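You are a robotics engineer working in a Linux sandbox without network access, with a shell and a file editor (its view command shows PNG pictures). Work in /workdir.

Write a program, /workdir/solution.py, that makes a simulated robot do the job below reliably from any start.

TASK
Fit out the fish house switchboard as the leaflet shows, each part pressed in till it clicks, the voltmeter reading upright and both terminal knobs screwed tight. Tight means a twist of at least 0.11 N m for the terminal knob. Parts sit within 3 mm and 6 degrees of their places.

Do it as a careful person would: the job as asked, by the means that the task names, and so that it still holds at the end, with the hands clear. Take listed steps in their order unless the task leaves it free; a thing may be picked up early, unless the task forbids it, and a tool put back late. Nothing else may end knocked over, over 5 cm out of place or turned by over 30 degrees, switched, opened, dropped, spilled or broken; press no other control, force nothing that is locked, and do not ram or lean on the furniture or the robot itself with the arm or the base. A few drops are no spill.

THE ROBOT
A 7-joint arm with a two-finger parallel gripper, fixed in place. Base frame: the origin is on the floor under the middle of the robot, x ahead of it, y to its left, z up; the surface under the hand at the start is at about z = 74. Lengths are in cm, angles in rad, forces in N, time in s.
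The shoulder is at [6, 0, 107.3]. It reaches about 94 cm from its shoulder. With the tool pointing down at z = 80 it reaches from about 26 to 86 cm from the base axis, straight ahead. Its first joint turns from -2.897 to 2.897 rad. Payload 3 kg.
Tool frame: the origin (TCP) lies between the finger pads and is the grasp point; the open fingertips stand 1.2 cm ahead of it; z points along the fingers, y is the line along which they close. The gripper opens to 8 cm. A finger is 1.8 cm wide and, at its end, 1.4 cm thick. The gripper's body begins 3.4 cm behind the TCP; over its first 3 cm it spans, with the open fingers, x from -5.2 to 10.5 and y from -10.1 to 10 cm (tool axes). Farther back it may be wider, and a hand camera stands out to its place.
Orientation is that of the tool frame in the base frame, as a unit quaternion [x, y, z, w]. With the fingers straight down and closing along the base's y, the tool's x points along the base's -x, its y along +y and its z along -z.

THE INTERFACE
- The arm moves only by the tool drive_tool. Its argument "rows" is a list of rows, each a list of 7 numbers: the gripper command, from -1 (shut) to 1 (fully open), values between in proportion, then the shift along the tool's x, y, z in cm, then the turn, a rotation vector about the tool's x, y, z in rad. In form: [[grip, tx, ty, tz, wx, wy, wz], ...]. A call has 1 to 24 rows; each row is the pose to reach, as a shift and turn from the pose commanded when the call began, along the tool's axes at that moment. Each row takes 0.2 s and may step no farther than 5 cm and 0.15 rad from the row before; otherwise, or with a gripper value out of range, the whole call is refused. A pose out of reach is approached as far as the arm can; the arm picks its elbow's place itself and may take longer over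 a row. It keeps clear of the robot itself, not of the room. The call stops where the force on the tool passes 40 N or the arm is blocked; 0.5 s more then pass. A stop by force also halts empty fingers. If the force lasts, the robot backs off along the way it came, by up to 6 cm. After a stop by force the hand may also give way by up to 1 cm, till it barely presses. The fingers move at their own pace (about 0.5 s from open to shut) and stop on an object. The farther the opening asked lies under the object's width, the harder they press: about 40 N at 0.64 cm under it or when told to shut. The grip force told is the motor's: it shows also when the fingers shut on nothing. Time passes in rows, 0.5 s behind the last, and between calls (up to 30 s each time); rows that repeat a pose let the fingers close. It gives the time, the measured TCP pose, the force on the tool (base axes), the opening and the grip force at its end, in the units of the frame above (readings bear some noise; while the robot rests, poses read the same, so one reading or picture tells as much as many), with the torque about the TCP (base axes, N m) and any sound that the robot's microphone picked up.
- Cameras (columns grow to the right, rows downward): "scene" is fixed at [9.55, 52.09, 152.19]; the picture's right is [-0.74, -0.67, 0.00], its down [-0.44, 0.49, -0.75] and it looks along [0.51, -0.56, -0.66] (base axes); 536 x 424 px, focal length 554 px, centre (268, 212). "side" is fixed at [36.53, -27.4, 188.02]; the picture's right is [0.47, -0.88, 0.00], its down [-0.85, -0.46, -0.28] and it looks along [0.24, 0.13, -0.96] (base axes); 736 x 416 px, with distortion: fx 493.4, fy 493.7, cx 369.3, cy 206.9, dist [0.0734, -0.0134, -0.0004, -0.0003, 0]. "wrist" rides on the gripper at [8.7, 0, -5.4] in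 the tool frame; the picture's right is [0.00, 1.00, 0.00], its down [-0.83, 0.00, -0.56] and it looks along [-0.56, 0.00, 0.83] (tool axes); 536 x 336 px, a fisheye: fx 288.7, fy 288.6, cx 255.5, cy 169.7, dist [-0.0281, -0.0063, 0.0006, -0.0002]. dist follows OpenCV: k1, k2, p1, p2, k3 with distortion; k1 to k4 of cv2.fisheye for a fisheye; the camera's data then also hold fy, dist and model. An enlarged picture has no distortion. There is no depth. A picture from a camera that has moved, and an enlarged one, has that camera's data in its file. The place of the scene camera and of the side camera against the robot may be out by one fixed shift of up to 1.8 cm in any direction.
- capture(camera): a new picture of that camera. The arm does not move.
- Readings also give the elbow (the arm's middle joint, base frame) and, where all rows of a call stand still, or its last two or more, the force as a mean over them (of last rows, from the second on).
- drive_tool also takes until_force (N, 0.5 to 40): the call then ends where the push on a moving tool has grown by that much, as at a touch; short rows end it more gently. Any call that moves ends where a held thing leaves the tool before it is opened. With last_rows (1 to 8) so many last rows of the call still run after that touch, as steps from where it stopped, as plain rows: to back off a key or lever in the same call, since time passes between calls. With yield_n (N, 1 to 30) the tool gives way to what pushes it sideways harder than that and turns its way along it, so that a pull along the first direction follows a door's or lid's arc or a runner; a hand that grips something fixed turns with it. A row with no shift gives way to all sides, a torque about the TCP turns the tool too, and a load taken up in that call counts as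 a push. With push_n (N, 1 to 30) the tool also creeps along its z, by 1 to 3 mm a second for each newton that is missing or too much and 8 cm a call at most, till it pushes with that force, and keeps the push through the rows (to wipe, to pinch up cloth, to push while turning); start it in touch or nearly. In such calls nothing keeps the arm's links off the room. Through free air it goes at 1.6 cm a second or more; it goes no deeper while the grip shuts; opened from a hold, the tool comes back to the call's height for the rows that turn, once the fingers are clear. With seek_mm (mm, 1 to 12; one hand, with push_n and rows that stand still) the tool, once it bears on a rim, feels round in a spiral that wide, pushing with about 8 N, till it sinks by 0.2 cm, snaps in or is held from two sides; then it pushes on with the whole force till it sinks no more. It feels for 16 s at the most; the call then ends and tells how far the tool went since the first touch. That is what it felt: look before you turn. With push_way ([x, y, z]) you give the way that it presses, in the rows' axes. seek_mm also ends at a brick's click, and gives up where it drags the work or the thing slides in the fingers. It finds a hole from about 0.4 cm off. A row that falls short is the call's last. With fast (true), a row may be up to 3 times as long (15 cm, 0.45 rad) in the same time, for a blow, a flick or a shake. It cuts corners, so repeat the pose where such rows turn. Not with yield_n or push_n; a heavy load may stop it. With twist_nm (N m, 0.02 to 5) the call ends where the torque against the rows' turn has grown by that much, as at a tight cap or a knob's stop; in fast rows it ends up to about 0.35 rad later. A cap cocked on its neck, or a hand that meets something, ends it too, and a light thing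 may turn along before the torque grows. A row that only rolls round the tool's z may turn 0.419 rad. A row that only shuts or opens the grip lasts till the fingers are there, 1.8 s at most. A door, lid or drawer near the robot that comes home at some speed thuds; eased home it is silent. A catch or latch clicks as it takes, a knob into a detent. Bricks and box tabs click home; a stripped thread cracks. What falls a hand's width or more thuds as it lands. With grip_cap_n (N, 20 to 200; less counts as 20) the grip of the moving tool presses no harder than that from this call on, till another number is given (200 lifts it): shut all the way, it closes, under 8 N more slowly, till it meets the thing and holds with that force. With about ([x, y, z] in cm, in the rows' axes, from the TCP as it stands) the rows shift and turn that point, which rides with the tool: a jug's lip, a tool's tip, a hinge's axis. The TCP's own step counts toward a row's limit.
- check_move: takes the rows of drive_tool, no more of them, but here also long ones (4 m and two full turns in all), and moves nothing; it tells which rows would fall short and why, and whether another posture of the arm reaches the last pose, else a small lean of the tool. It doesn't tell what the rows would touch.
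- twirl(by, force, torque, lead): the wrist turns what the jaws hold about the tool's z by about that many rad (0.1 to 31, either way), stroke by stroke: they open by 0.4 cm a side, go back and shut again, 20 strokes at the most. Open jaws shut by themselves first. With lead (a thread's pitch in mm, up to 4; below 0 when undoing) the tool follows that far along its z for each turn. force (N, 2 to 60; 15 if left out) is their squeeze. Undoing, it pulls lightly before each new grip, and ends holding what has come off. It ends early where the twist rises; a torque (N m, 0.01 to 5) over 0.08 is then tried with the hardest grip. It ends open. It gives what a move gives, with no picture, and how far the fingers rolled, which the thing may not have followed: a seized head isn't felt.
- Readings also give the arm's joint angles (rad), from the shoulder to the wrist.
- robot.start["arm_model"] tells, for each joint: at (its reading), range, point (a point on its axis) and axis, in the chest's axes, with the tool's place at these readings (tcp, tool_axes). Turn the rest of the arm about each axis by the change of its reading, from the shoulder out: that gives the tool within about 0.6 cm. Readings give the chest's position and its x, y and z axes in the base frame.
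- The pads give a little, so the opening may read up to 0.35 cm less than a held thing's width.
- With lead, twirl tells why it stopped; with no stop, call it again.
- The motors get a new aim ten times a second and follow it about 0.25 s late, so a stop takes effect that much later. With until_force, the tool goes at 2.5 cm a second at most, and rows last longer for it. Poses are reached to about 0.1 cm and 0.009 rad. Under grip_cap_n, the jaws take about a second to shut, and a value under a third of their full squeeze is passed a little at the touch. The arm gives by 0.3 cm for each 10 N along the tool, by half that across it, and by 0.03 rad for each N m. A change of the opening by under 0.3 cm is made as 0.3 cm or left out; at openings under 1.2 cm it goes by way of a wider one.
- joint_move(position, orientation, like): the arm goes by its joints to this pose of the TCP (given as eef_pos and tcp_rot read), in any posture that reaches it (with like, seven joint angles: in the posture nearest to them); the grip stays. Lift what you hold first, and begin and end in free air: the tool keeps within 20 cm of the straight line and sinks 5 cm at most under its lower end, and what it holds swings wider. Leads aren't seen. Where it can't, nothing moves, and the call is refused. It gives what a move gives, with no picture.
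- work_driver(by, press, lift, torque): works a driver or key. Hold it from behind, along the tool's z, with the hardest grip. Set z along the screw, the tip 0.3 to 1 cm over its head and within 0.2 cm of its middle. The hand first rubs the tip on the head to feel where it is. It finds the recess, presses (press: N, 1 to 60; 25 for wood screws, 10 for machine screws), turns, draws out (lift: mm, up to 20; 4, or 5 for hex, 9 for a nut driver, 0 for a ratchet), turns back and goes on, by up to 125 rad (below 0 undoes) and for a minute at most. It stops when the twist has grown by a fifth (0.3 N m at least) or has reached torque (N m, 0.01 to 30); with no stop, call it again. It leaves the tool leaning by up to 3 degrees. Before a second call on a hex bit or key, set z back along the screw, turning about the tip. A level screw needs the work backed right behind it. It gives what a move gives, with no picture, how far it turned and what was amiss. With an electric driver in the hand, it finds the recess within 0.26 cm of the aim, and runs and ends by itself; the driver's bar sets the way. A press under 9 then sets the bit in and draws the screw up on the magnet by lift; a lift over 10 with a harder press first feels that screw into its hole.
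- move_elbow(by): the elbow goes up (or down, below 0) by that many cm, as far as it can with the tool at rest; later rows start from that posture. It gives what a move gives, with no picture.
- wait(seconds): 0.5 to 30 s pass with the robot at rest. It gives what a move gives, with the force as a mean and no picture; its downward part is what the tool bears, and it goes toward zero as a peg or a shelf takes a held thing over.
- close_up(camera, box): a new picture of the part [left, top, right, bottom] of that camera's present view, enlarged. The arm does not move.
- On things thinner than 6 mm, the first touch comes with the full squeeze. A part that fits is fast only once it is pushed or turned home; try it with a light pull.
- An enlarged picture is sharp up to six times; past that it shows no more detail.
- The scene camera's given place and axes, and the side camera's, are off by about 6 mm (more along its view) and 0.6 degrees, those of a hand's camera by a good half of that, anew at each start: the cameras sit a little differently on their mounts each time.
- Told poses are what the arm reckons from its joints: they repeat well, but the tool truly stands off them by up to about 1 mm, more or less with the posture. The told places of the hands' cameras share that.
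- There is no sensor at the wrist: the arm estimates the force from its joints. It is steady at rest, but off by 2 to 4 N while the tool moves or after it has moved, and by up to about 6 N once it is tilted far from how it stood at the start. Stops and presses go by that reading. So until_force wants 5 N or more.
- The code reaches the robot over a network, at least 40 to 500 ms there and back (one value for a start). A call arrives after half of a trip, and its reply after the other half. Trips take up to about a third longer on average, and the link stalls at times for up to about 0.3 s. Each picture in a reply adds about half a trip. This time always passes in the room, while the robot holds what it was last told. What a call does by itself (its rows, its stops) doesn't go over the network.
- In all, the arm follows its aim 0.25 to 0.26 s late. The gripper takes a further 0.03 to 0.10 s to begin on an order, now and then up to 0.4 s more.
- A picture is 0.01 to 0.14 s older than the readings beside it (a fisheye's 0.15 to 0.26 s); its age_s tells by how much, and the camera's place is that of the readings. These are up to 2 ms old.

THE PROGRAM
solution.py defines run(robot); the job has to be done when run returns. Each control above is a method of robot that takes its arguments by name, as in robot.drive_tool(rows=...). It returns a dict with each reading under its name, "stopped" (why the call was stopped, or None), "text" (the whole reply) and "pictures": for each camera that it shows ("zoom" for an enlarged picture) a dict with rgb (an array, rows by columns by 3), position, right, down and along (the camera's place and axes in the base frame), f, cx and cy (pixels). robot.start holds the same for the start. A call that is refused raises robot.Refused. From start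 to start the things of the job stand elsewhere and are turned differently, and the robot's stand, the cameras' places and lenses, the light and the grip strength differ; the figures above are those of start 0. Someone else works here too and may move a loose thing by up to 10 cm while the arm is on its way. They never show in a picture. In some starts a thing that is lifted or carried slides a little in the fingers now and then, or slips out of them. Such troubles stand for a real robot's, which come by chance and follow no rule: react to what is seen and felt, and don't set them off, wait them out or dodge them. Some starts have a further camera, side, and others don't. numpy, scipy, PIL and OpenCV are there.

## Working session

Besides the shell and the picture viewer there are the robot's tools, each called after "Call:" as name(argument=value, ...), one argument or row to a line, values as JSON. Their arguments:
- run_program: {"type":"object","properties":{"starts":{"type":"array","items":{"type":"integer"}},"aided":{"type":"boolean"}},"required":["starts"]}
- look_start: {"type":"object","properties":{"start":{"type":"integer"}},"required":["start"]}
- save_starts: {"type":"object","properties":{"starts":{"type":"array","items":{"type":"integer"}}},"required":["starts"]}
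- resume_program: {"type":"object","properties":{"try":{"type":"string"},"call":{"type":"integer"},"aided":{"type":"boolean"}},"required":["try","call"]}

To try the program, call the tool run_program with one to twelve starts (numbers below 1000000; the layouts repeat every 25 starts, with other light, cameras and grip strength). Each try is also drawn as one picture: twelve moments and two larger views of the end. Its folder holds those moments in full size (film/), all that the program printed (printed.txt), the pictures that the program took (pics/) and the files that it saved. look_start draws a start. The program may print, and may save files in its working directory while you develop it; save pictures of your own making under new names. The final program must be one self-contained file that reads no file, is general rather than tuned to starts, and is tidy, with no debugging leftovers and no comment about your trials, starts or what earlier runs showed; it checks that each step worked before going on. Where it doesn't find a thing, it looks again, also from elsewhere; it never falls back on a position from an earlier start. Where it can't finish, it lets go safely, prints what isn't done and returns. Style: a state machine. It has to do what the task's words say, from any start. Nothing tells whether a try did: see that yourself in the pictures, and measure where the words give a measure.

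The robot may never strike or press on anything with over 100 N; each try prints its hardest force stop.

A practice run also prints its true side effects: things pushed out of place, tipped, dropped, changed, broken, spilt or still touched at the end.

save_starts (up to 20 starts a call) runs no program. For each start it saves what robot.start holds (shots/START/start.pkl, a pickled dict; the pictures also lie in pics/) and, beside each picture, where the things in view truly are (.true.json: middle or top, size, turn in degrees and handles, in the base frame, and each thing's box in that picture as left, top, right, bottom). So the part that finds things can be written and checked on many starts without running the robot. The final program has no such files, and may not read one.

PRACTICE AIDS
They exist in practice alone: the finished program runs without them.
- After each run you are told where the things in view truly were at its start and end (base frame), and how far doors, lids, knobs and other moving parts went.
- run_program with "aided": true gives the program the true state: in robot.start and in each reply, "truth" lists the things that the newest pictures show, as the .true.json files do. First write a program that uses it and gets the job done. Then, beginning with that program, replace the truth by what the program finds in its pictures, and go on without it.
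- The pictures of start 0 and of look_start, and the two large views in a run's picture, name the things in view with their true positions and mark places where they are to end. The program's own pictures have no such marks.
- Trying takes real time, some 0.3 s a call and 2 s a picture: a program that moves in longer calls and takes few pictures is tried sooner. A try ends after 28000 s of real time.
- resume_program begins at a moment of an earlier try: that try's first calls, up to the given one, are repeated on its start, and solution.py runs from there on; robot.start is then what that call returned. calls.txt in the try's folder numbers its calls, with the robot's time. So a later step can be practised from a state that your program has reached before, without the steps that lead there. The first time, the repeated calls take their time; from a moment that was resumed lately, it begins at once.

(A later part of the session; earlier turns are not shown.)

```bash
cd /workdir && wc -l src/*.py && cat tmp/dev.sh && cat exp/dev.py && df -h /workdir | tail -1
```

```text
   201 src/a_geom.py
   204 src/b_models.py
   345 src/c_vision.py
   107 src/d_arm.py
   153 src/e_hand.py
   209 src/f_room.py
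   271 src/g_finding.py
   319 src/h_planner.py
   140 src/i_scout.py
   424 src/j_job.py
  2373 total
cd /workdir; cat src/*.py exp/dev.py > solution.py; for l in "$@"; do echo "$l" >> solution.py; done; python -m pyflakes solution.py 2>/dev/null | head; python -c "import ast;ast.parse(open('solution.py').read())"


# ================= dev harness =================
import pickle, time, io, traceback, os
np.set_printoptions(precision=2,suppress=True,linewidth=200)
LOG=[]; DEV={'calls':0,'pics':0,'views':[],'t':0}
def log(*a):
    s=' '.join(str(x) for x in a); LOG.append(s)
    with open('log.txt','a') as f: f.write(s+'\n')
class Pk(pickle.Pickler):
    def persistent_id(s,o):
        if isinstance(o,Kind): return ('kind',KINDS.index(o))
        if isinstance(o,Spy): return ('robot',0)
        if isinstance(o,type) and globals().get(o.__name__) is o and o.__module__==Job.__module__: return ('cls',o.__name__)
def unpk(path,robot):
    class U(pickle.Unpickler):
        def persistent_load(s,p): return KINDS[p[1]] if p[0]=='kind' else robot if p[0]=='robot' else globals()[p[1]]
    return U(open(path,'rb')).load()
class Spy:
    def __init__(s,r): s.r=r; s.start=r.start; s.Refused=r.Refused
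    def __getattr__(s,n):
        def call(**k):
            try: r=getattr(s.r,n)(**k)
            except s.r.Refused as e: log('   REFUSED',n,e,str(k)[:300]); raise
            DEV['calls']+=1; DEV['t']=r.get('time_s',DEV['t'])
            if 'truth' in r: DEV['truth']=r['truth']
            if n=='drive_tool': DEV['last']='%d%s'%(len(k['rows']),'u' if 'until_force' in k else '')
            return r
        return call
def wrap(cls,name,after):
    old=getattr(cls,name) if cls else globals()[name]
    def new(*a,**k):
        out=old(*a,**k); after(out,*a,**k); return out
    if cls: setattr(cls,name,new)
    else: globals()[name]=new
_drive=Hand.drive
def drive(h,path,**o):
    path=list(path); out=_drive(h,path,**o); r=h.reply
    log('   c%d t%.0f rows %s'%(DEV['calls'],r['time_s'],DEV.get('last')),'at',h.pose[:3,3],'err',h.pose[:3,3]-path[-1][:3,3],'%.1f'%np.degrees(np.linalg.norm(as_six(inverse(path[-1])@h.pose)[3:])),'F',h.force,'w',h.opening,*(['M',np.array(r['ft_torque'])] if h.force[2]>8 else []),r.get('heard',''),'STOP '+out if out else '')
    return out
Hand.drive=drive
def _look(v,h,*a,**k):
    DEV['views'].append((DEV['calls'],None,v.f,v.centre,v.told,v.opening,h.lens.seating,h.lens.gains)); v.n=DEV['pics']; DEV['pics']+=1
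    log('   c%d look v%d'%(DEV['calls'],v.n),*a)
wrap(Hand,'look',_look)
wrap(Hand,'twirl',lambda o,h,*a: log('   c%d twirl'%DEV['calls'],h.pose[:3,3],o,{k:v for k,v in h.reply.items() if k in('fingers rolled','strokes','heard','ft_torque')}))
def pdesc(p): return None if p is None else '%s %s sl%.0f y%.0f'%(p.kind.name,p.middle,p.slant,heading(p.pose[:3,2] if 20<p.slant<160 else p.pose[:3,0]))
wrap(None,'recognise',lambda o,v,room,m,*a: log('    recognise at',m,'->',pdesc(o)))
wrap(None,'calibrate',lambda o,l,room,*a: log('    cal',as_six(l.seating)*[1,1,1,57,57,57],room.board[:3,3],round(heading(room.board[:3,0]),2),round(o,2)))
wrap(None,'find_leaflet',lambda o,v,room: log('    leaflet',None if o is None else ((inverse(room.board)@o)[:3,3],round(heading((inverse(room.board)@o)[:3,0]),1))))
def _settle(o,v,k,g,*a): DEV['settle']=o[1]
wrap(None,'settle',_settle)
wrap(Scout,'look_again',lambda o,s,p: log('    look_again',pdesc(p),'->',pdesc(o),'%.2f'%DEV['settle']))
wrap(None,'seen_in_hand',lambda o,v,k,h: log('    in hand',apply(o[0],k.middle)-apply(h,k.middle),np.degrees(as_six(o[0]@inverse(h))[3:]),'%.2f'%o[1]))
def _refine(o,solids,views,g,*a,**k):
    if solids is BOARD or solids is RACK: log('    %s fit'%('board' if solids is BOARD else 'rack'),o[1].values[:3],'%.2f'%np.degrees(o[1].values[5]),'%.2f len %.0f'%(o[1].support,o[1].length),o[0][:3,3])
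wrap(None,'refine',_refine)
wrap(Pilot,'route',lambda o,p,g,*a: o is None and log('    NO ROUTE to',g[:3,3]))
def _probe(o,j,tool,offs): log('    probe ->',o,(inverse(j.transfer.goal)[:3,:3]@(j.hand.pose-tool)[:3,3]))
wrap(Job,'probe',_probe)
def _swing(o,h,t,q,*a): log('   c%d t%.0f swing'%(DEV['calls'],h.reply['time_s']),'at',h.pose[:3,3],'err',h.pose[:3,3]-t[:3,3],'q',h.joints.round(1),'dq %.2f'%np.abs(q-h.joints).max(),'w',h.opening,h.reply.get('heard',''),h.reply['stopped'] or '')
wrap(Hand,'swing_to',_swing)
def _press(o,j): log('    press ->',o.name)
wrap(Job,'press',_press)
TRAIL=[]
class Stop(Exception): pass
def spy_state(st):
    name=st.name.lower(); old=getattr(Job,name)
    def new(j):
        if st in (State.CHOOSE,State.SURVEY) or st in SAVE_AT:
            r=j.hand.reply; j.hand.reply={k:v for k,v in r.items() if k!='pictures'}
            with open('st_%04d_%s.pkl'%(DEV['calls'],name),'wb') as f: Pk(f).dump((j,st.name))
            pickle.dump(DEV['views'],open('views.pkl','wb'))
        if st is State.CHOOSE and len(j.room.fitted)>=STOP_AFTER: raise Stop
        log('%s c%d t%.0f cpu%.0f'%(st.name,DEV['calls'],DEV['t'],time.process_time()))
        out=old(j)
        if st is State.CHOOSE and j.transfer and out is State.APPROACH:
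            t=j.transfer; log('  >>',len(j.room.fitted),pdesc(t.part),'->',t.onto,t.goal[:3,3],'tilt %.0f'%np.degrees(np.arcsin(t.grasp.tool[2,0])),'width',t.grasp.width)
        if st is State.CHECK: TRAIL.append('[%d]'%len(j.room.fitted) if j.is_fast else 'LOOSE@%d'%DEV['calls'])
        if st is State.CARRY: TRAIL.append(j.transfer.onto[:2])
        if out in (State.PUT_BACK,State.RECOVER,State.PRESS_ON_TOP) or (out is State.FINISH and len(j.room.fitted)<18) or (out is State.SURVEY and st not in (State.SURVEY,State.CALIBRATE)): TRAIL.append('%s>%s@%d'%(st.name,out.name,DEV['calls']))
        return out
    setattr(Job,name,new)
SAVE_AT=(State.ALIGN,State.APPROACH,State.SCREW); STOP_AFTER=99; FIRST=0; RESUME=None
for st in State:
    if st is not State.DONE: spy_state(st)
_print=print
def print(*a):
    if a[0]=='Not fitted:': TRAIL.append('NF' if 'NF' not in TRAIL else '.')
    else: _print(*a)
def run(robot):
    spy=Spy(robot); t0=time.time()
    STEPS[:]=STEPS[FIRST:]+STEPS[:FIRST]
    try:
        if RESUME:
            job,st=unpk(RESUME,spy); DEV['calls']=int(RESUME.split('st_')[-1][:4]); job.run(State[st])
        else: Job(spy).run()
    except Stop: pass
    except Exception: print(traceback.format_exc()[-400:]); log(traceback.format_exc())
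    pickle.dump(DEV['views'],open('views.pkl','wb'))
    import re
    print(re.sub(r'(?:(?:be|ra|bo) )+',lambda m:str(len(m[0])//3) ,' '.join(TRAIL)).replace('] ',']')); print('calls',DEV['calls'],'pics',DEV['pics'],'t',DEV['t'],'cpu %.0f real %.0f'%(time.process_time(),time.time()-t0))
/dev/vda        252G   14G   69G  17% /
```

```bash
cd /workdir && cat src/i_scout.py
```

```text
# ---------------------------------------------------------------- keeping track of the parts

NEAR_SPOTS = [(0, 12), (33, 10), (33, -20), (0, -20), (-33, -20), (-33, 10)]
ALL_SPOTS = [(x * side, y) for y, side in ((15, 1), (-7, -1), (-27, 1)) for x in (-44, -22, 0, 22, 44)]
BOARD_SPOTS = [(x, y) for y in (-4.5, 4.5) for x in (-10, 0, 10)]


class Reason(Enum):
    """Why a point is worth a look."""
    SEARCH = auto()
    PATCH = auto()
    DOUBT = auto()


class Scout:
    """Keeps what is known of the room in step with what the camera sees."""

    def __init__(self, hand, room):
        self.hand, self.room = hand, room
        self.leads, self.dismissed, self.doubted, self.rack_support = [], [], [], 0.0

    def wanted(self):
        return Counter(kind for kind, _ in STEPS[len(self.room.fitted):])

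    def missing(self):
        return self.wanted() - Counter(part.kind for part in self.room.loose)

    def knows_all(self):
        return not self.missing() and self.room.leaflet is not None and self.room.rack is not None

    def solids_near(self, point, but=None):
        known = self.room.fixtures() + [solid for part in self.room.loose if part is not but for solid in part.hull]
        return [solid for solid in known if not solid.is_print and np.linalg.norm(solid.middle - point) < solid.radius + 9]

    def next_lead(self):
        """The next point that is worth a look, and from how far; or None."""
        while self.leads:
            point, distance, reason = self.leads.pop(0)
            known = [part.middle for part in self.room.loose] + self.dismissed
            is_new = reason is not Reason.PATCH or all(np.linalg.norm((point - other)[:2]) > 3 for other in known)
            if reason is Reason.DOUBT or (is_new and not self.knows_all()):
                return point, distance
        return None

    def plan_search(self, spots, distance, board_too=False):
        self.dismissed, self.doubted = [], []
        self.leads += [(self.room.on_bench(*spot), distance, Reason.SEARCH) for spot in spots]
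        self.leads += [(apply(self.room.board, (*spot, 0)), 22, Reason.SEARCH) for spot in BOARD_SPOTS * board_too]

    def look_round(self, point):
        """Puts the surroundings of a point first among the leads, on the bench and on the board."""
        self.dismissed = []
        on_top = [apply(self.room.board, (*spot, 0)) for spot in BOARD_SPOTS]
        on_top = sorted((np.linalg.norm((spot - point)[:2]), i) for i, spot in enumerate(on_top))
        self.leads[:0] = [(np.r_[point[:2], self.room.bench], 30, Reason.DOUBT)] + [
            (apply(self.room.board, (*BOARD_SPOTS[i], 0)), 22, Reason.SEARCH) for distance, i in on_top if distance < 12]

    def measure_rack(self, guess):
        """Looks closely at a guess, and tells whether the rack is there. Of poses that agree, the surest is kept."""
        room = self.room
        others = [solid for solid in self.solids_near(guess[:3, 3]) if solid.paint != "timber"]
        view = self.hand.look(guess[:3, 3], 9)
        rack, fit = refine(RACK, [view], guess, on_a_level(0.5, 3), 0.4, blockers=lambda _: others)
        has_moved = room.rack is None or np.abs((rack - room.rack) / (0.06, 0.06, 1, 0.5)).max() > 1
        if fit.support > (0.6 if has_moved else self.rack_support):
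            room.rack, self.rack_support = rack, fit.support
        return fit.support > 0.6

    def find_fixtures(self, view):
        room = self.room
        if room.leaflet is None:
            room.leaflet = find_leaflet(view, room)
        if room.rack is None or (in_plain_view(view, room.rack[:3, 3], RACK_SIZE[0] / 2) and not self.measure_rack(room.rack)):
            guess = find_rack(view, room)
            if guess is not None:
                self.measure_rack(guess)

    def take_stock(self, point):
        """Forgets the parts that have gone from a wide picture, and takes a close look at each new patch in it."""
        room, view = self.room, self.hand.look()
        self.find_fixtures(view)
        looked, foreign = foreign_pixels(view, room)
        for part in list(room.loose):
            shadow = view.shadow_of(part.solids)
            if shadow.any() and looked[shadow].mean() > 0.9 and foreign[shadow].mean() < 0.12:
                room.loose.remove(part)
        tried = []
        while self.missing():
            known = view.shadow_of(solid for part in room.loose for solid in part.solids)
            patches = [(middle, radius) for middle, radius
                       in blobs(view, foreign & ~ndimage.binary_dilation(known, iterations=4), room.bench + 1)
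                       if radius < 9 and all(np.linalg.norm(middle - other) > 1 for other in tried)
                       and sum(np.linalg.norm(middle - other) < 2 for other in self.dismissed) < 2]
            if not patches:
                break
            middle, radius = patches[0]
            tried.append(middle)
            if not in_plain_view(view, middle, radius):
                self.leads.append((middle, 28, Reason.PATCH))
            elif not self.identify(self.hand.look(middle, max(3, radius + 1.5)), middle, 0.7 * radius, self.wanted()):
                self.dismissed.append(middle)
        if self.missing() and room.is_over_board(point):
            self.identify(self.hand.look(point, 8), point, 6, self.missing())

    def doubts(self, part):
        """How often a second look has failed to find a part in this very place."""
        return sum(np.linalg.norm(part.middle - other) < 0.4 for other in self.doubted)

    def identify(self, view, middle, reach, kinds):
        part = recognise(view, self.room, middle, max(reach, 1.5), kinds, self.solids_near(middle))
        if part is None or self.doubts(part) > 3 or any(np.linalg.norm(part.middle - p.middle) < 1 for p in self.room.loose):
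            return None
        self.room.loose.append(part)
        return part

    def look_again(self, part):
        """Takes a close look at a part's place, and returns the part that is there now, or None.

        A part that was doubted before and has since been found in the same place again is taken on trust.
        """
        view = self.hand.look(part.middle, part.kind.radius + 1.5)
        if self.room.is_in_slot(part):
            spread = [0.1, 0.1, 0.02, 0.05, 0.05, 0.05]
        else:
            spread = on_a_level(0.3, 10) if part.is_at_rest else [0.25, 0.25, 0.25, 0.1, 0.1, 0.15]
        found, support = settle(view, part.kind, part.pose, spread, 0.3, self.solids_near(part.middle, part))
        self.room.loose.remove(part)
        if support < SURE:
            other = self.identify(view, part.middle, 1.5, self.wanted())
            self.doubted += [part.middle] * (other is None)
            if other or self.doubts(part) < 2:
                return other
            found = part.pose
        alike = [found @ turn(Z, yaw) for yaw in range(0, 360, part.kind.repeat or 360)]
        self.room.loose.append(Part(part.kind, max(alike, key=lambda other: other[:3, 0] @ part.pose[:3, 0])))
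        return self.room.loose[-1]
```

```bash
cd /workdir && cat src/j_job.py
```

```text
# ---------------------------------------------------------------- the job

BENCH_HEIGHT = 74.0
FIRST_VIEW, FIRST_BEARINGS = leaning((37, 0, BENCH_HEIGHT + 32), 180, 10), (0, -40, 40, -20, 20)
CALIBRATION_VIEWS = ((-14, 180, 50), (14, 180, 0), (14, 90, 0), (-14, 90, 50))
JOURNEYS_A_STEP, SEARCHES_A_STEP = 24, 3
TOUCH, UPRIGHT = 10.0, 2.5
THREAD_PITCH, LEAST_TURN, MOST_TURN, KNOB_TWIST, LAST_TWIST = 1.0, 20.0, 120.0, 0.17, 0.35
SLOT_OFFSETS = [(0, y) for y in (0, 0.07, -0.07, 0.14, -0.14, 0.22, -0.22)] + [
    (x, y) for y in (0, 0.09, -0.09) for x in (0.12, -0.12)] + [(0, 0.31), (0, -0.31)]
SEAT_OFFSETS = [(0, 0)] + [tuple(r * turn(Z, yaw)[:2, 0]) for r in (0.16, 0.32) for yaw in (0, 180, 90, 270, 45, 225, 135, 315)]


class State(Enum):
    FIND_BOARD = auto()
    CALIBRATE = auto()
    SURVEY = auto()
    CHOOSE = auto()
    APPROACH = auto()
    GRASP = auto()
    DRAG = auto()
    CARRY = auto()
    SET_DOWN = auto()
    STAND_IN_RACK = auto()
    ALIGN = auto()
    INSERT = auto()
    TURN_UPRIGHT = auto()
    PRESS = auto()
    PRESS_ON_TOP = auto()
    SCREW = auto()
    CHECK = auto()
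    PUT_BACK = auto()
    RECOVER = auto()
    FINISH = auto()
    DONE = auto()


class Job:
    """The state machine. Each state has a method of its name, which returns the next state."""

    def __init__(self, robot):
        self.robot, self.hand = robot, Hand(robot)
        self.room = self.pilot = self.planner = self.scout = None
        self.bearings = list(FIRST_BEARINGS)
        self.transfer = self.held = self.seated = None
        self.journeys = self.searches = 0
        self.is_fast = False

    def run(self, state=State.FIND_BOARD):
        while state is not State.DONE:
            try:
                state = getattr(self, state.name.lower())()
            except self.robot.Refused:
                state = State.DONE if state is State.FINISH else State.RECOVER
        for kind, _ in STEPS[len(self.room.fitted) if self.room else 0:]:
            print("Not fitted:", kind.name)

    @property
    def kind(self):
        return self.transfer.part.kind

    @property
    def load(self):
        return Blocks(moved(self.kind.hull, self.held), LONGEST_SLIDE / 3)

    def holding(self):
        return self.held is not None and self.hand.opening > 0.2

    def travel(self, goals):
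        """Goes to the first of the poses to which there is a way, and tells whether the hand arrived."""
        hand, world, load = self.hand, self.room.obstacles(), None if self.held is None else self.load
        shunned = self.room.holes() if load and self.kind.family in ("fuse", "knob") else None
        for goal in goals[:4]:
            stops = self.pilot.route(goal, world, load, shunned)
            if stops:
                up, over = stops[0][0], stops[-1][0]
                return ((up[2, 3] <= hand.aim[2, 3] or hand.glide_to(up))
                        and all(hand.swing_to(*stop) for stop in stops[1:])
                        and (over[2, 3] <= goal[2, 3] or hand.glide_to(goal)))
        return False

    def let_go(self, opening):
        """Takes the push off the part, opens the jaws and rises clear."""
        hand = self.hand
        hand.ease()
        hand.set_jaws(opening)
        self.held = None
        hand.move(raised(hand.aim, self.kind.top + 1.5))

    # ---- getting to know the room

    def find_board(self):
        hand = self.hand
        if not self.bearings:
            return State.FINISH
        aloft = pose(hand.arm.shoulder * (1, 1, 0)) @ turn(Z, self.bearings.pop(0)) @ FIRST_VIEW
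        hand.swing_to(aloft, hand.arm.solve(aloft)[0][0])
        view = hand.look()
        hand.lens.seating, hand.lens.gains = np.eye(4), bench_balance(view.raw)
        board = find_board(view, BENCH_HEIGHT)
        if board is None:
            return State.FIND_BOARD
        self.room = Room(board)
        self.pilot, self.scout = Pilot(hand, self.room), Scout(hand, self.room)
        self.planner = Planner(self.pilot)
        return State.CALIBRATE

    def calibrate(self):
        hand, room, views = self.hand, self.room, []
        for x, facing, tilt in CALIBRATION_VIEWS:
            target = apply(room.board, (x, 0, 0))
            if self.travel(self.pilot.viewpoints(target, 24, facing, [tilt])):
                views.append(hand.look(apply(room.board, (x / 2, 0, 0)), 17))
        if len(views) < 3 or min(calibrate(hand.lens, room, views, reach, 0.5) for reach in (1.2, 0.3)) < 0.7:
            self.room = None
            return State.FIND_BOARD
        hand.lens.gains = np.median([bench_balance(view.raw) for view in views], 0)
        self.scout.plan_search(NEAR_SPOTS, 36)
        return State.SURVEY

    def survey(self):
        scout = self.scout
        lead = scout.next_lead()
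        if lead is None:
            if scout.knows_all() or self.searches >= SEARCHES_A_STEP:
                return State.CHOOSE
            self.searches += 1
            scout.plan_search(ALL_SPOTS, 24 + 4 * self.searches, board_too=True)
            return State.SURVEY
        self.hand.command_jaws(FULL_OPENING)
        if self.travel(self.pilot.viewpoints(*lead, facing=180 if self.room.leaflet is None else None)):
            scout.take_stock(lead[0])
        return State.SURVEY

    # ---- taking a part

    def choose(self):
        room = self.room
        if len(room.fitted) == len(STEPS) or self.journeys >= JOURNEYS_A_STEP or room.rack is None:
            return State.FINISH
        kind, seat = STEPS[len(room.fitted)]
        self.journeys += 1
        self.transfer = self.planner.next_journey([part for part in room.loose if part.kind is kind], room.board @ seat)
        if self.transfer:
            return State.APPROACH
        if self.searches >= SEARCHES_A_STEP:
            return State.FINISH
        room.loose.clear()
        self.searches += 1
        self.scout.plan_search(NEAR_SPOTS, 32)
        return State.SURVEY

    def approach(self):
        """Hovers over the part and makes sure that it is still as the plan has it."""
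        transfer = self.transfer
        planned, grasp = transfer.part, transfer.grasp
        self.hand.command_jaws(grasp.opening)
        if not self.travel(self.pilot.hover(grasp.tool[None])):
            return self.back_off()
        part = self.scout.look_again(planned)
        if part is None:
            self.scout.look_round(planned.middle)
            return State.SURVEY
        change = part.pose @ inverse(planned.pose)
        if (part.kind is not planned.kind or np.linalg.norm(part.middle - planned.middle) > 0.6
                or np.linalg.norm(as_six(change)[3:]) > 0.1):
            return State.CHOOSE
        transfer.part, grasp.tool = part, change @ grasp.tool
        transfer.goal = change @ transfer.goal if transfer.onto == "drag" else transfer.goal
        return State.DRAG if transfer.onto == "drag" else State.GRASP

    def grasp(self):
        hand, part, grasp = self.hand, self.transfer.part, self.transfer.grasp
        feels_floor = FINGER_BLOCKS.lowest(grasp.tool[None])[0] < part.floor + 0.1
        if not hand.glide_to(self.pilot.hover(grasp.tool[None])[0]):
            return self.back_off()
        touched = not hand.glide_to(raised(grasp.tool, 0.25 * feels_floor), 1.0, until_force=TOUCH)
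        if feels_floor and not touched:
            touched = hand.feel_down(grasp.tool[2, 3] - 0.65, 0.45)
        miss = hand.pose[:3, 3] - grasp.tool[:3, 3]
        if np.linalg.norm(miss[:2]) > 0.3 or abs(miss[2]) > 0.25:
            return self.back_off()
        floor_error = miss[2] * feels_floor
        if touched:
            hand.move(raised(grasp.tool, miss[2] + (0.02 if feels_floor else 0.1)))
        hand.set_jaws(0)
        if hand.opening < 0.25 or (grasp.width and not -0.4 < hand.opening - grasp.width < 0.15):
            hand.set_jaws(grasp.opening)
            return self.back_off()
        self.held = centred(inverse(hand.pose) @ raised(part.pose, floor_error), part.kind, grasp.width)
        self.room.loose.remove(part)
        is_on_its_stud = part.kind.family == "knob" and np.linalg.norm((part.pose - self.transfer.goal)[:3, 3]) < part.kind.entry
        return State.SCREW if is_on_its_stud else State.CARRY

    def drag(self):
        hand, transfer = self.hand, self.transfer
        tool = transfer.grasp.tool
        if (hand.glide_to(self.pilot.hover(tool[None])[0]) and hand.glide_to(raised(tool, 0.4), 1.0, until_force=TOUCH)
                and hand.feel_down(tool[2, 3] - 1.0, 0.3)):
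            hand.move(pose((*hand.aim[:2, 3], hand.pose[2, 3] - 0.4), hand.aim[:3, :3]), 0.25)
            hand.move(pose((transfer.goal - transfer.part.pose)[:3, 3]) @ hand.aim, 0.5, until_force=2 * TOUCH)
        self.planner.tried.append(transfer.part.middle)
        return self.back_off()

    def back_off(self):
        """Rises from a part that the jaws didn't take, and has its surroundings looked at anew."""
        self.planner.failed.append(self.transfer.grasp.tool)
        self.hand.move(self.pilot.hover(self.hand.aim[None])[0])
        if self.transfer.part in self.room.loose:
            self.room.loose.remove(self.transfer.part)
        self.scout.look_round(self.transfer.part.middle)
        return State.SURVEY

    def carry(self):
        hand, transfer = self.hand, self.transfer
        hand.move(self.pilot.hover(hand.aim[None], self.load)[0])
        tool = transfer.goal @ inverse(self.held)
        over = (self.pilot.hover(tool[None], self.load)[0] if transfer.onto == "bench"
                else raised(tool, self.kind.entry + LONGEST_SLIDE))
        arrived = self.holding() and self.travel([over])
        if not self.holding():
            return State.RECOVER
        if not arrived:
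            return State.PUT_BACK
        return {"bench": State.SET_DOWN, "rack": State.STAND_IN_RACK, "board": State.ALIGN}[transfer.onto]

    # ---- putting it down

    def set_down(self):
        hand, transfer = self.hand, self.transfer
        tool = transfer.goal @ inverse(self.held)
        if not hand.move(raised(tool, 0.3), 1.0, until_force=TOUCH):
            hand.feel_down(tool[2, 3] - 0.9, 0.55)
        if not self.holding():
            return State.RECOVER
        if hand.pose[2, 3] > tool[2, 3] + LONGEST_SLIDE:
            self.planner.taken.append(transfer.goal[:3, 3])
            return State.PUT_BACK
        self.let_go(transfer.grasp.opening)
        part = Part(self.kind, transfer.goal)
        self.planner.tried.append(part.middle)
        if part.is_at_rest:
            self.room.loose.append(part)
        else:
            self.scout.look_round(part.middle)
        return State.SURVEY if self.scout.leads else State.CHOOSE

    def put_back(self):
        """Picks a free spot of the bench for a part that can't go where it was meant to."""
        self.journeys += 1
        self.hand.move(self.pilot.hover(self.hand.aim[None], self.load)[0])
        transfer = self.planner.putting_back(self.transfer, self.held)
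        if transfer is None or self.journeys > JOURNEYS_A_STEP + 3:
            return State.RECOVER
        self.transfer = transfer
        return State.CARRY

    def lower(self, tool, offset):
        """Lowers the part, a little off a tool pose, till something bears it. Tells how far over that pose it stays."""
        hand, kind = self.hand, self.kind
        trial = pose(self.transfer.goal[:3, :2] @ offset) @ tool
        clear = raised(trial, kind.entry + 0.3)
        risen = raised(hand.aim, max(0, clear[2, 3] - hand.aim[2, 3]))
        hand.drive([risen, *straight(risen, clear), clear, *straight(clear, raised(trial, kind.entry - 0.5), 0.2)])
        if self.holding() and hand.pose[2, 3] - tool[2, 3] < kind.entry - 0.06:
            hand.sink(tool[2, 3] + kind.catch + 0.08)
        return hand.pose[2, 3] - tool[2, 3]

    def probe(self, tool, offsets):
        """Tries one offset after another, and tells whether the part sank in instead of bearing on a rim.

        A part that stays only a little over its catch counts as sunk in where it stays clearly higher beside that spot.
        """
        kind, heights = self.kind, {}
        for offset in offsets:
            heights[offset] = self.lower(tool, offset)
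            if not self.holding():
                return False
            if heights[offset] < kind.entry - min(0.7, (kind.entry - kind.catch) / 2):
                return True
            best = min(heights, key=heights.get)
            if self.transfer.onto == "board" and heights[best] < min(max(heights.values()) - 0.11, kind.catch + 0.25):
                if best == offset or self.lower(tool, best) < heights[best] + 0.05:
                    return self.holding()
                del heights[best]
        return False

    def stand_in_rack(self):
        """Makes sure that the fuse hasn't slid and that the rack hasn't moved, and sets the fuse into its slot."""
        slot = self.transfer.goal[:3, 3]
        view = self.hand.look(slot, 7)
        held, support = seen_in_hand(view, self.kind, self.held)
        if support > 0.6 and np.linalg.norm((held - self.held)[:3, 3]) > 0.3:
            self.held = held
        _, fit = refine(RACK, [view], self.room.rack, on_a_level(0.5, 3), 0.4,
                        blockers=lambda _: moved(self.kind.solids, view.tool @ self.held))
        if fit.support < 0.35 or not self.probe(self.transfer.goal @ inverse(self.held), SLOT_OFFSETS):
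            self.scout.look_round(slot)
            return State.PUT_BACK if self.holding() else State.RECOVER
        self.let_go(self.transfer.grasp.opening)
        self.room.loose.append(Part(self.kind, self.transfer.goal))
        return State.CHOOSE

    # ---- fitting it

    def align(self):
        """Measures, in one picture, how the part sits in the jaws and where its seat is."""
        hand, kind, transfer = self.hand, self.kind, self.transfer
        view = hand.look(apply(hand.aim @ self.held, (0, 0, -0.5 - kind.depth / 2)), kind.radius + 2)
        held, support = seen_in_hand(view, kind, self.held)
        if support > 0.5:
            self.held = held
        elif kind.family not in ("fuse", "cover"):
            return State.PUT_BACK
        if np.linalg.norm((self.held - transfer.held)[:3, 3]) > 0.5:
            return State.PUT_BACK
        in_the_way = moved(kind.solids, view.tool @ self.held) + [s for part in self.room.fitted for s in part.hull]
        spot = apply(inverse(self.room.board), transfer.goal[:3, 3])
        board, fit = refine(BOARD, [view], self.room.board, [0.07, 0.07, 0.04, 0.001, 0.001, 0.002], 0.15,
                            middle=spot, blockers=lambda _: in_the_way)
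        goal = board @ inverse(self.room.board) @ transfer.goal if fit.support > 0.5 else transfer.goal
        self.seated = goal @ inverse(self.held)
        return State.INSERT if self.has_room(self.seated) else State.PUT_BACK

    def has_room(self, seated):
        return self.pilot.hand_gaps(raised(seated, 0.45)[None], self.hand.opening, self.room.obstacles())[0] > 0.05

    def insert(self):
        self.hand.clicked = False
        if not self.probe(self.seated, SEAT_OFFSETS):
            return State.PUT_BACK if self.holding() else State.RECOVER
        if self.kind.family == "knob":
            return State.SCREW
        return State.TURN_UPRIGHT if self.kind.is_round and self.kind.repeat else State.PRESS

    def turn_upright(self):
        """Looks at the face of a round part that lies in its hole, and turns it till it reads upright."""
        hand, kind = self.hand, self.kind
        wanted = raised(self.transfer.goal, kind.catch)
        hand.ease()
        view = hand.look(apply(wanted, kind.top * Z), kind.radius + 1)
        found, support = settle(view, kind, wanted, on_a_level(0.15, 10, 0.2), 0.2, self.scout.solids_near(wanted[:3, 3]))
        lacking = (heading(wanted[:3, 0]) - heading(found[:3, 0]) + kind.repeat / 2) % kind.repeat - kind.repeat / 2
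        if not self.holding():
            return State.RECOVER
        if abs(lacking) < UPRIGHT or support < 0.5:
            return State.PRESS
        self.journeys += 1
        turned = about(hand.aim, apply(inverse(hand.aim), found[:3, 3]), [0, 0, 0, 0, 0, np.radians(lacking)])
        if self.journeys < JOURNEYS_A_STEP and self.has_room(turned) and hand.glide_to(turned):
            return State.TURN_UPRIGHT
        return State.PUT_BACK

    def press(self):
        self.is_fast = self.hand.press()
        self.let_go(self.transfer.grasp.width + RELEASE)
        return State.CHECK if self.is_fast else State.PRESS_ON_TOP

    def press_on_top(self):
        """Presses with the shut fingertips, which bear more than a grip does."""
        hand, goal = self.hand, self.transfer.goal
        touching = pose(apply(goal, (self.kind.top + TIP) * Z), hand.aim[:3, :3])
        hand.move(raised(touching, self.kind.entry + 1))
        hand.set_jaws(0)
        hand.feel_down(touching[2, 3] - 0.5, 0.5)
        self.is_fast = hand.press()
        hand.move(raised(touching, self.kind.entry + 1))
        return State.CHECK

    def screw(self):
        """Turns the knob till the twist rises twice in a row, and gives it a last firm turn. One that binds early is undone."""
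        hand, turned, binds = self.hand, 0.0, 0
        start = hand.pose[:3, 3]
        hand.move(raised(hand.aim, start[2] - hand.aim[2, 3] - 0.15))
        while binds < 2 and turned < MOST_TURN and hand.opening > 1:
            rolled, bound = hand.twirl(15, KNOB_TWIST, THREAD_PITCH)
            turned, binds = turned + max(rolled, 1), (binds + 1) * bound
            hand.move(pose(start - min(turned * THREAD_PITCH / (20 * np.pi), self.kind.catch) * Z, hand.aim[:3, :3]))
        self.is_fast = binds == 2 and turned > LEAST_TURN
        if self.is_fast:
            hand.tighten(32, LAST_TWIST)
        elif hand.opening > 1:
            hand.twirl(-min(turned + 3, 25), LAST_TWIST, THREAD_PITCH)
        self.let_go(self.transfer.grasp.opening)
        return State.CHECK

    def check(self):
        """Counts a part as fitted only if it clicked or went tight. Any other is taken up again."""
        if self.is_fast:
            self.room.fitted.append(Part(self.kind, self.transfer.goal))
            self.journeys = self.searches = 0
            self.planner.failed.clear()
            self.planner.tried.clear()
        else:
            self.room.loose.append(Part(self.kind, raised(self.transfer.goal, self.kind.catch)))
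        return State.CHOOSE

    # ---- when things go wrong, and at the end

    def recover(self):
        """Lays down what the hand may hold, and has the part looked for round the hand."""
        hand = self.hand
        self.journeys += 1
        if self.room is None:
            return State.FIND_BOARD
        hand.aim = hand.pose
        if self.holding():
            hand.move(raised(hand.aim, self.room.bench - self.load.lowest(hand.aim[None])[0] - 0.5), 0.5, until_force=TOUCH)
            self.let_go(self.transfer.grasp.opening)
        self.held = None
        self.scout.look_round(hand.pose[:3, 3])
        return State.SURVEY if self.journeys < JOURNEYS_A_STEP else State.FINISH

    def finish(self):
        self.hand.command_jaws(FULL_OPENING)
        if self.room:
            self.travel(self.pilot.viewpoints(self.room.on_bench(0, -16), 36))
        return State.DONE


def run(robot):
    Job(robot).run()
```

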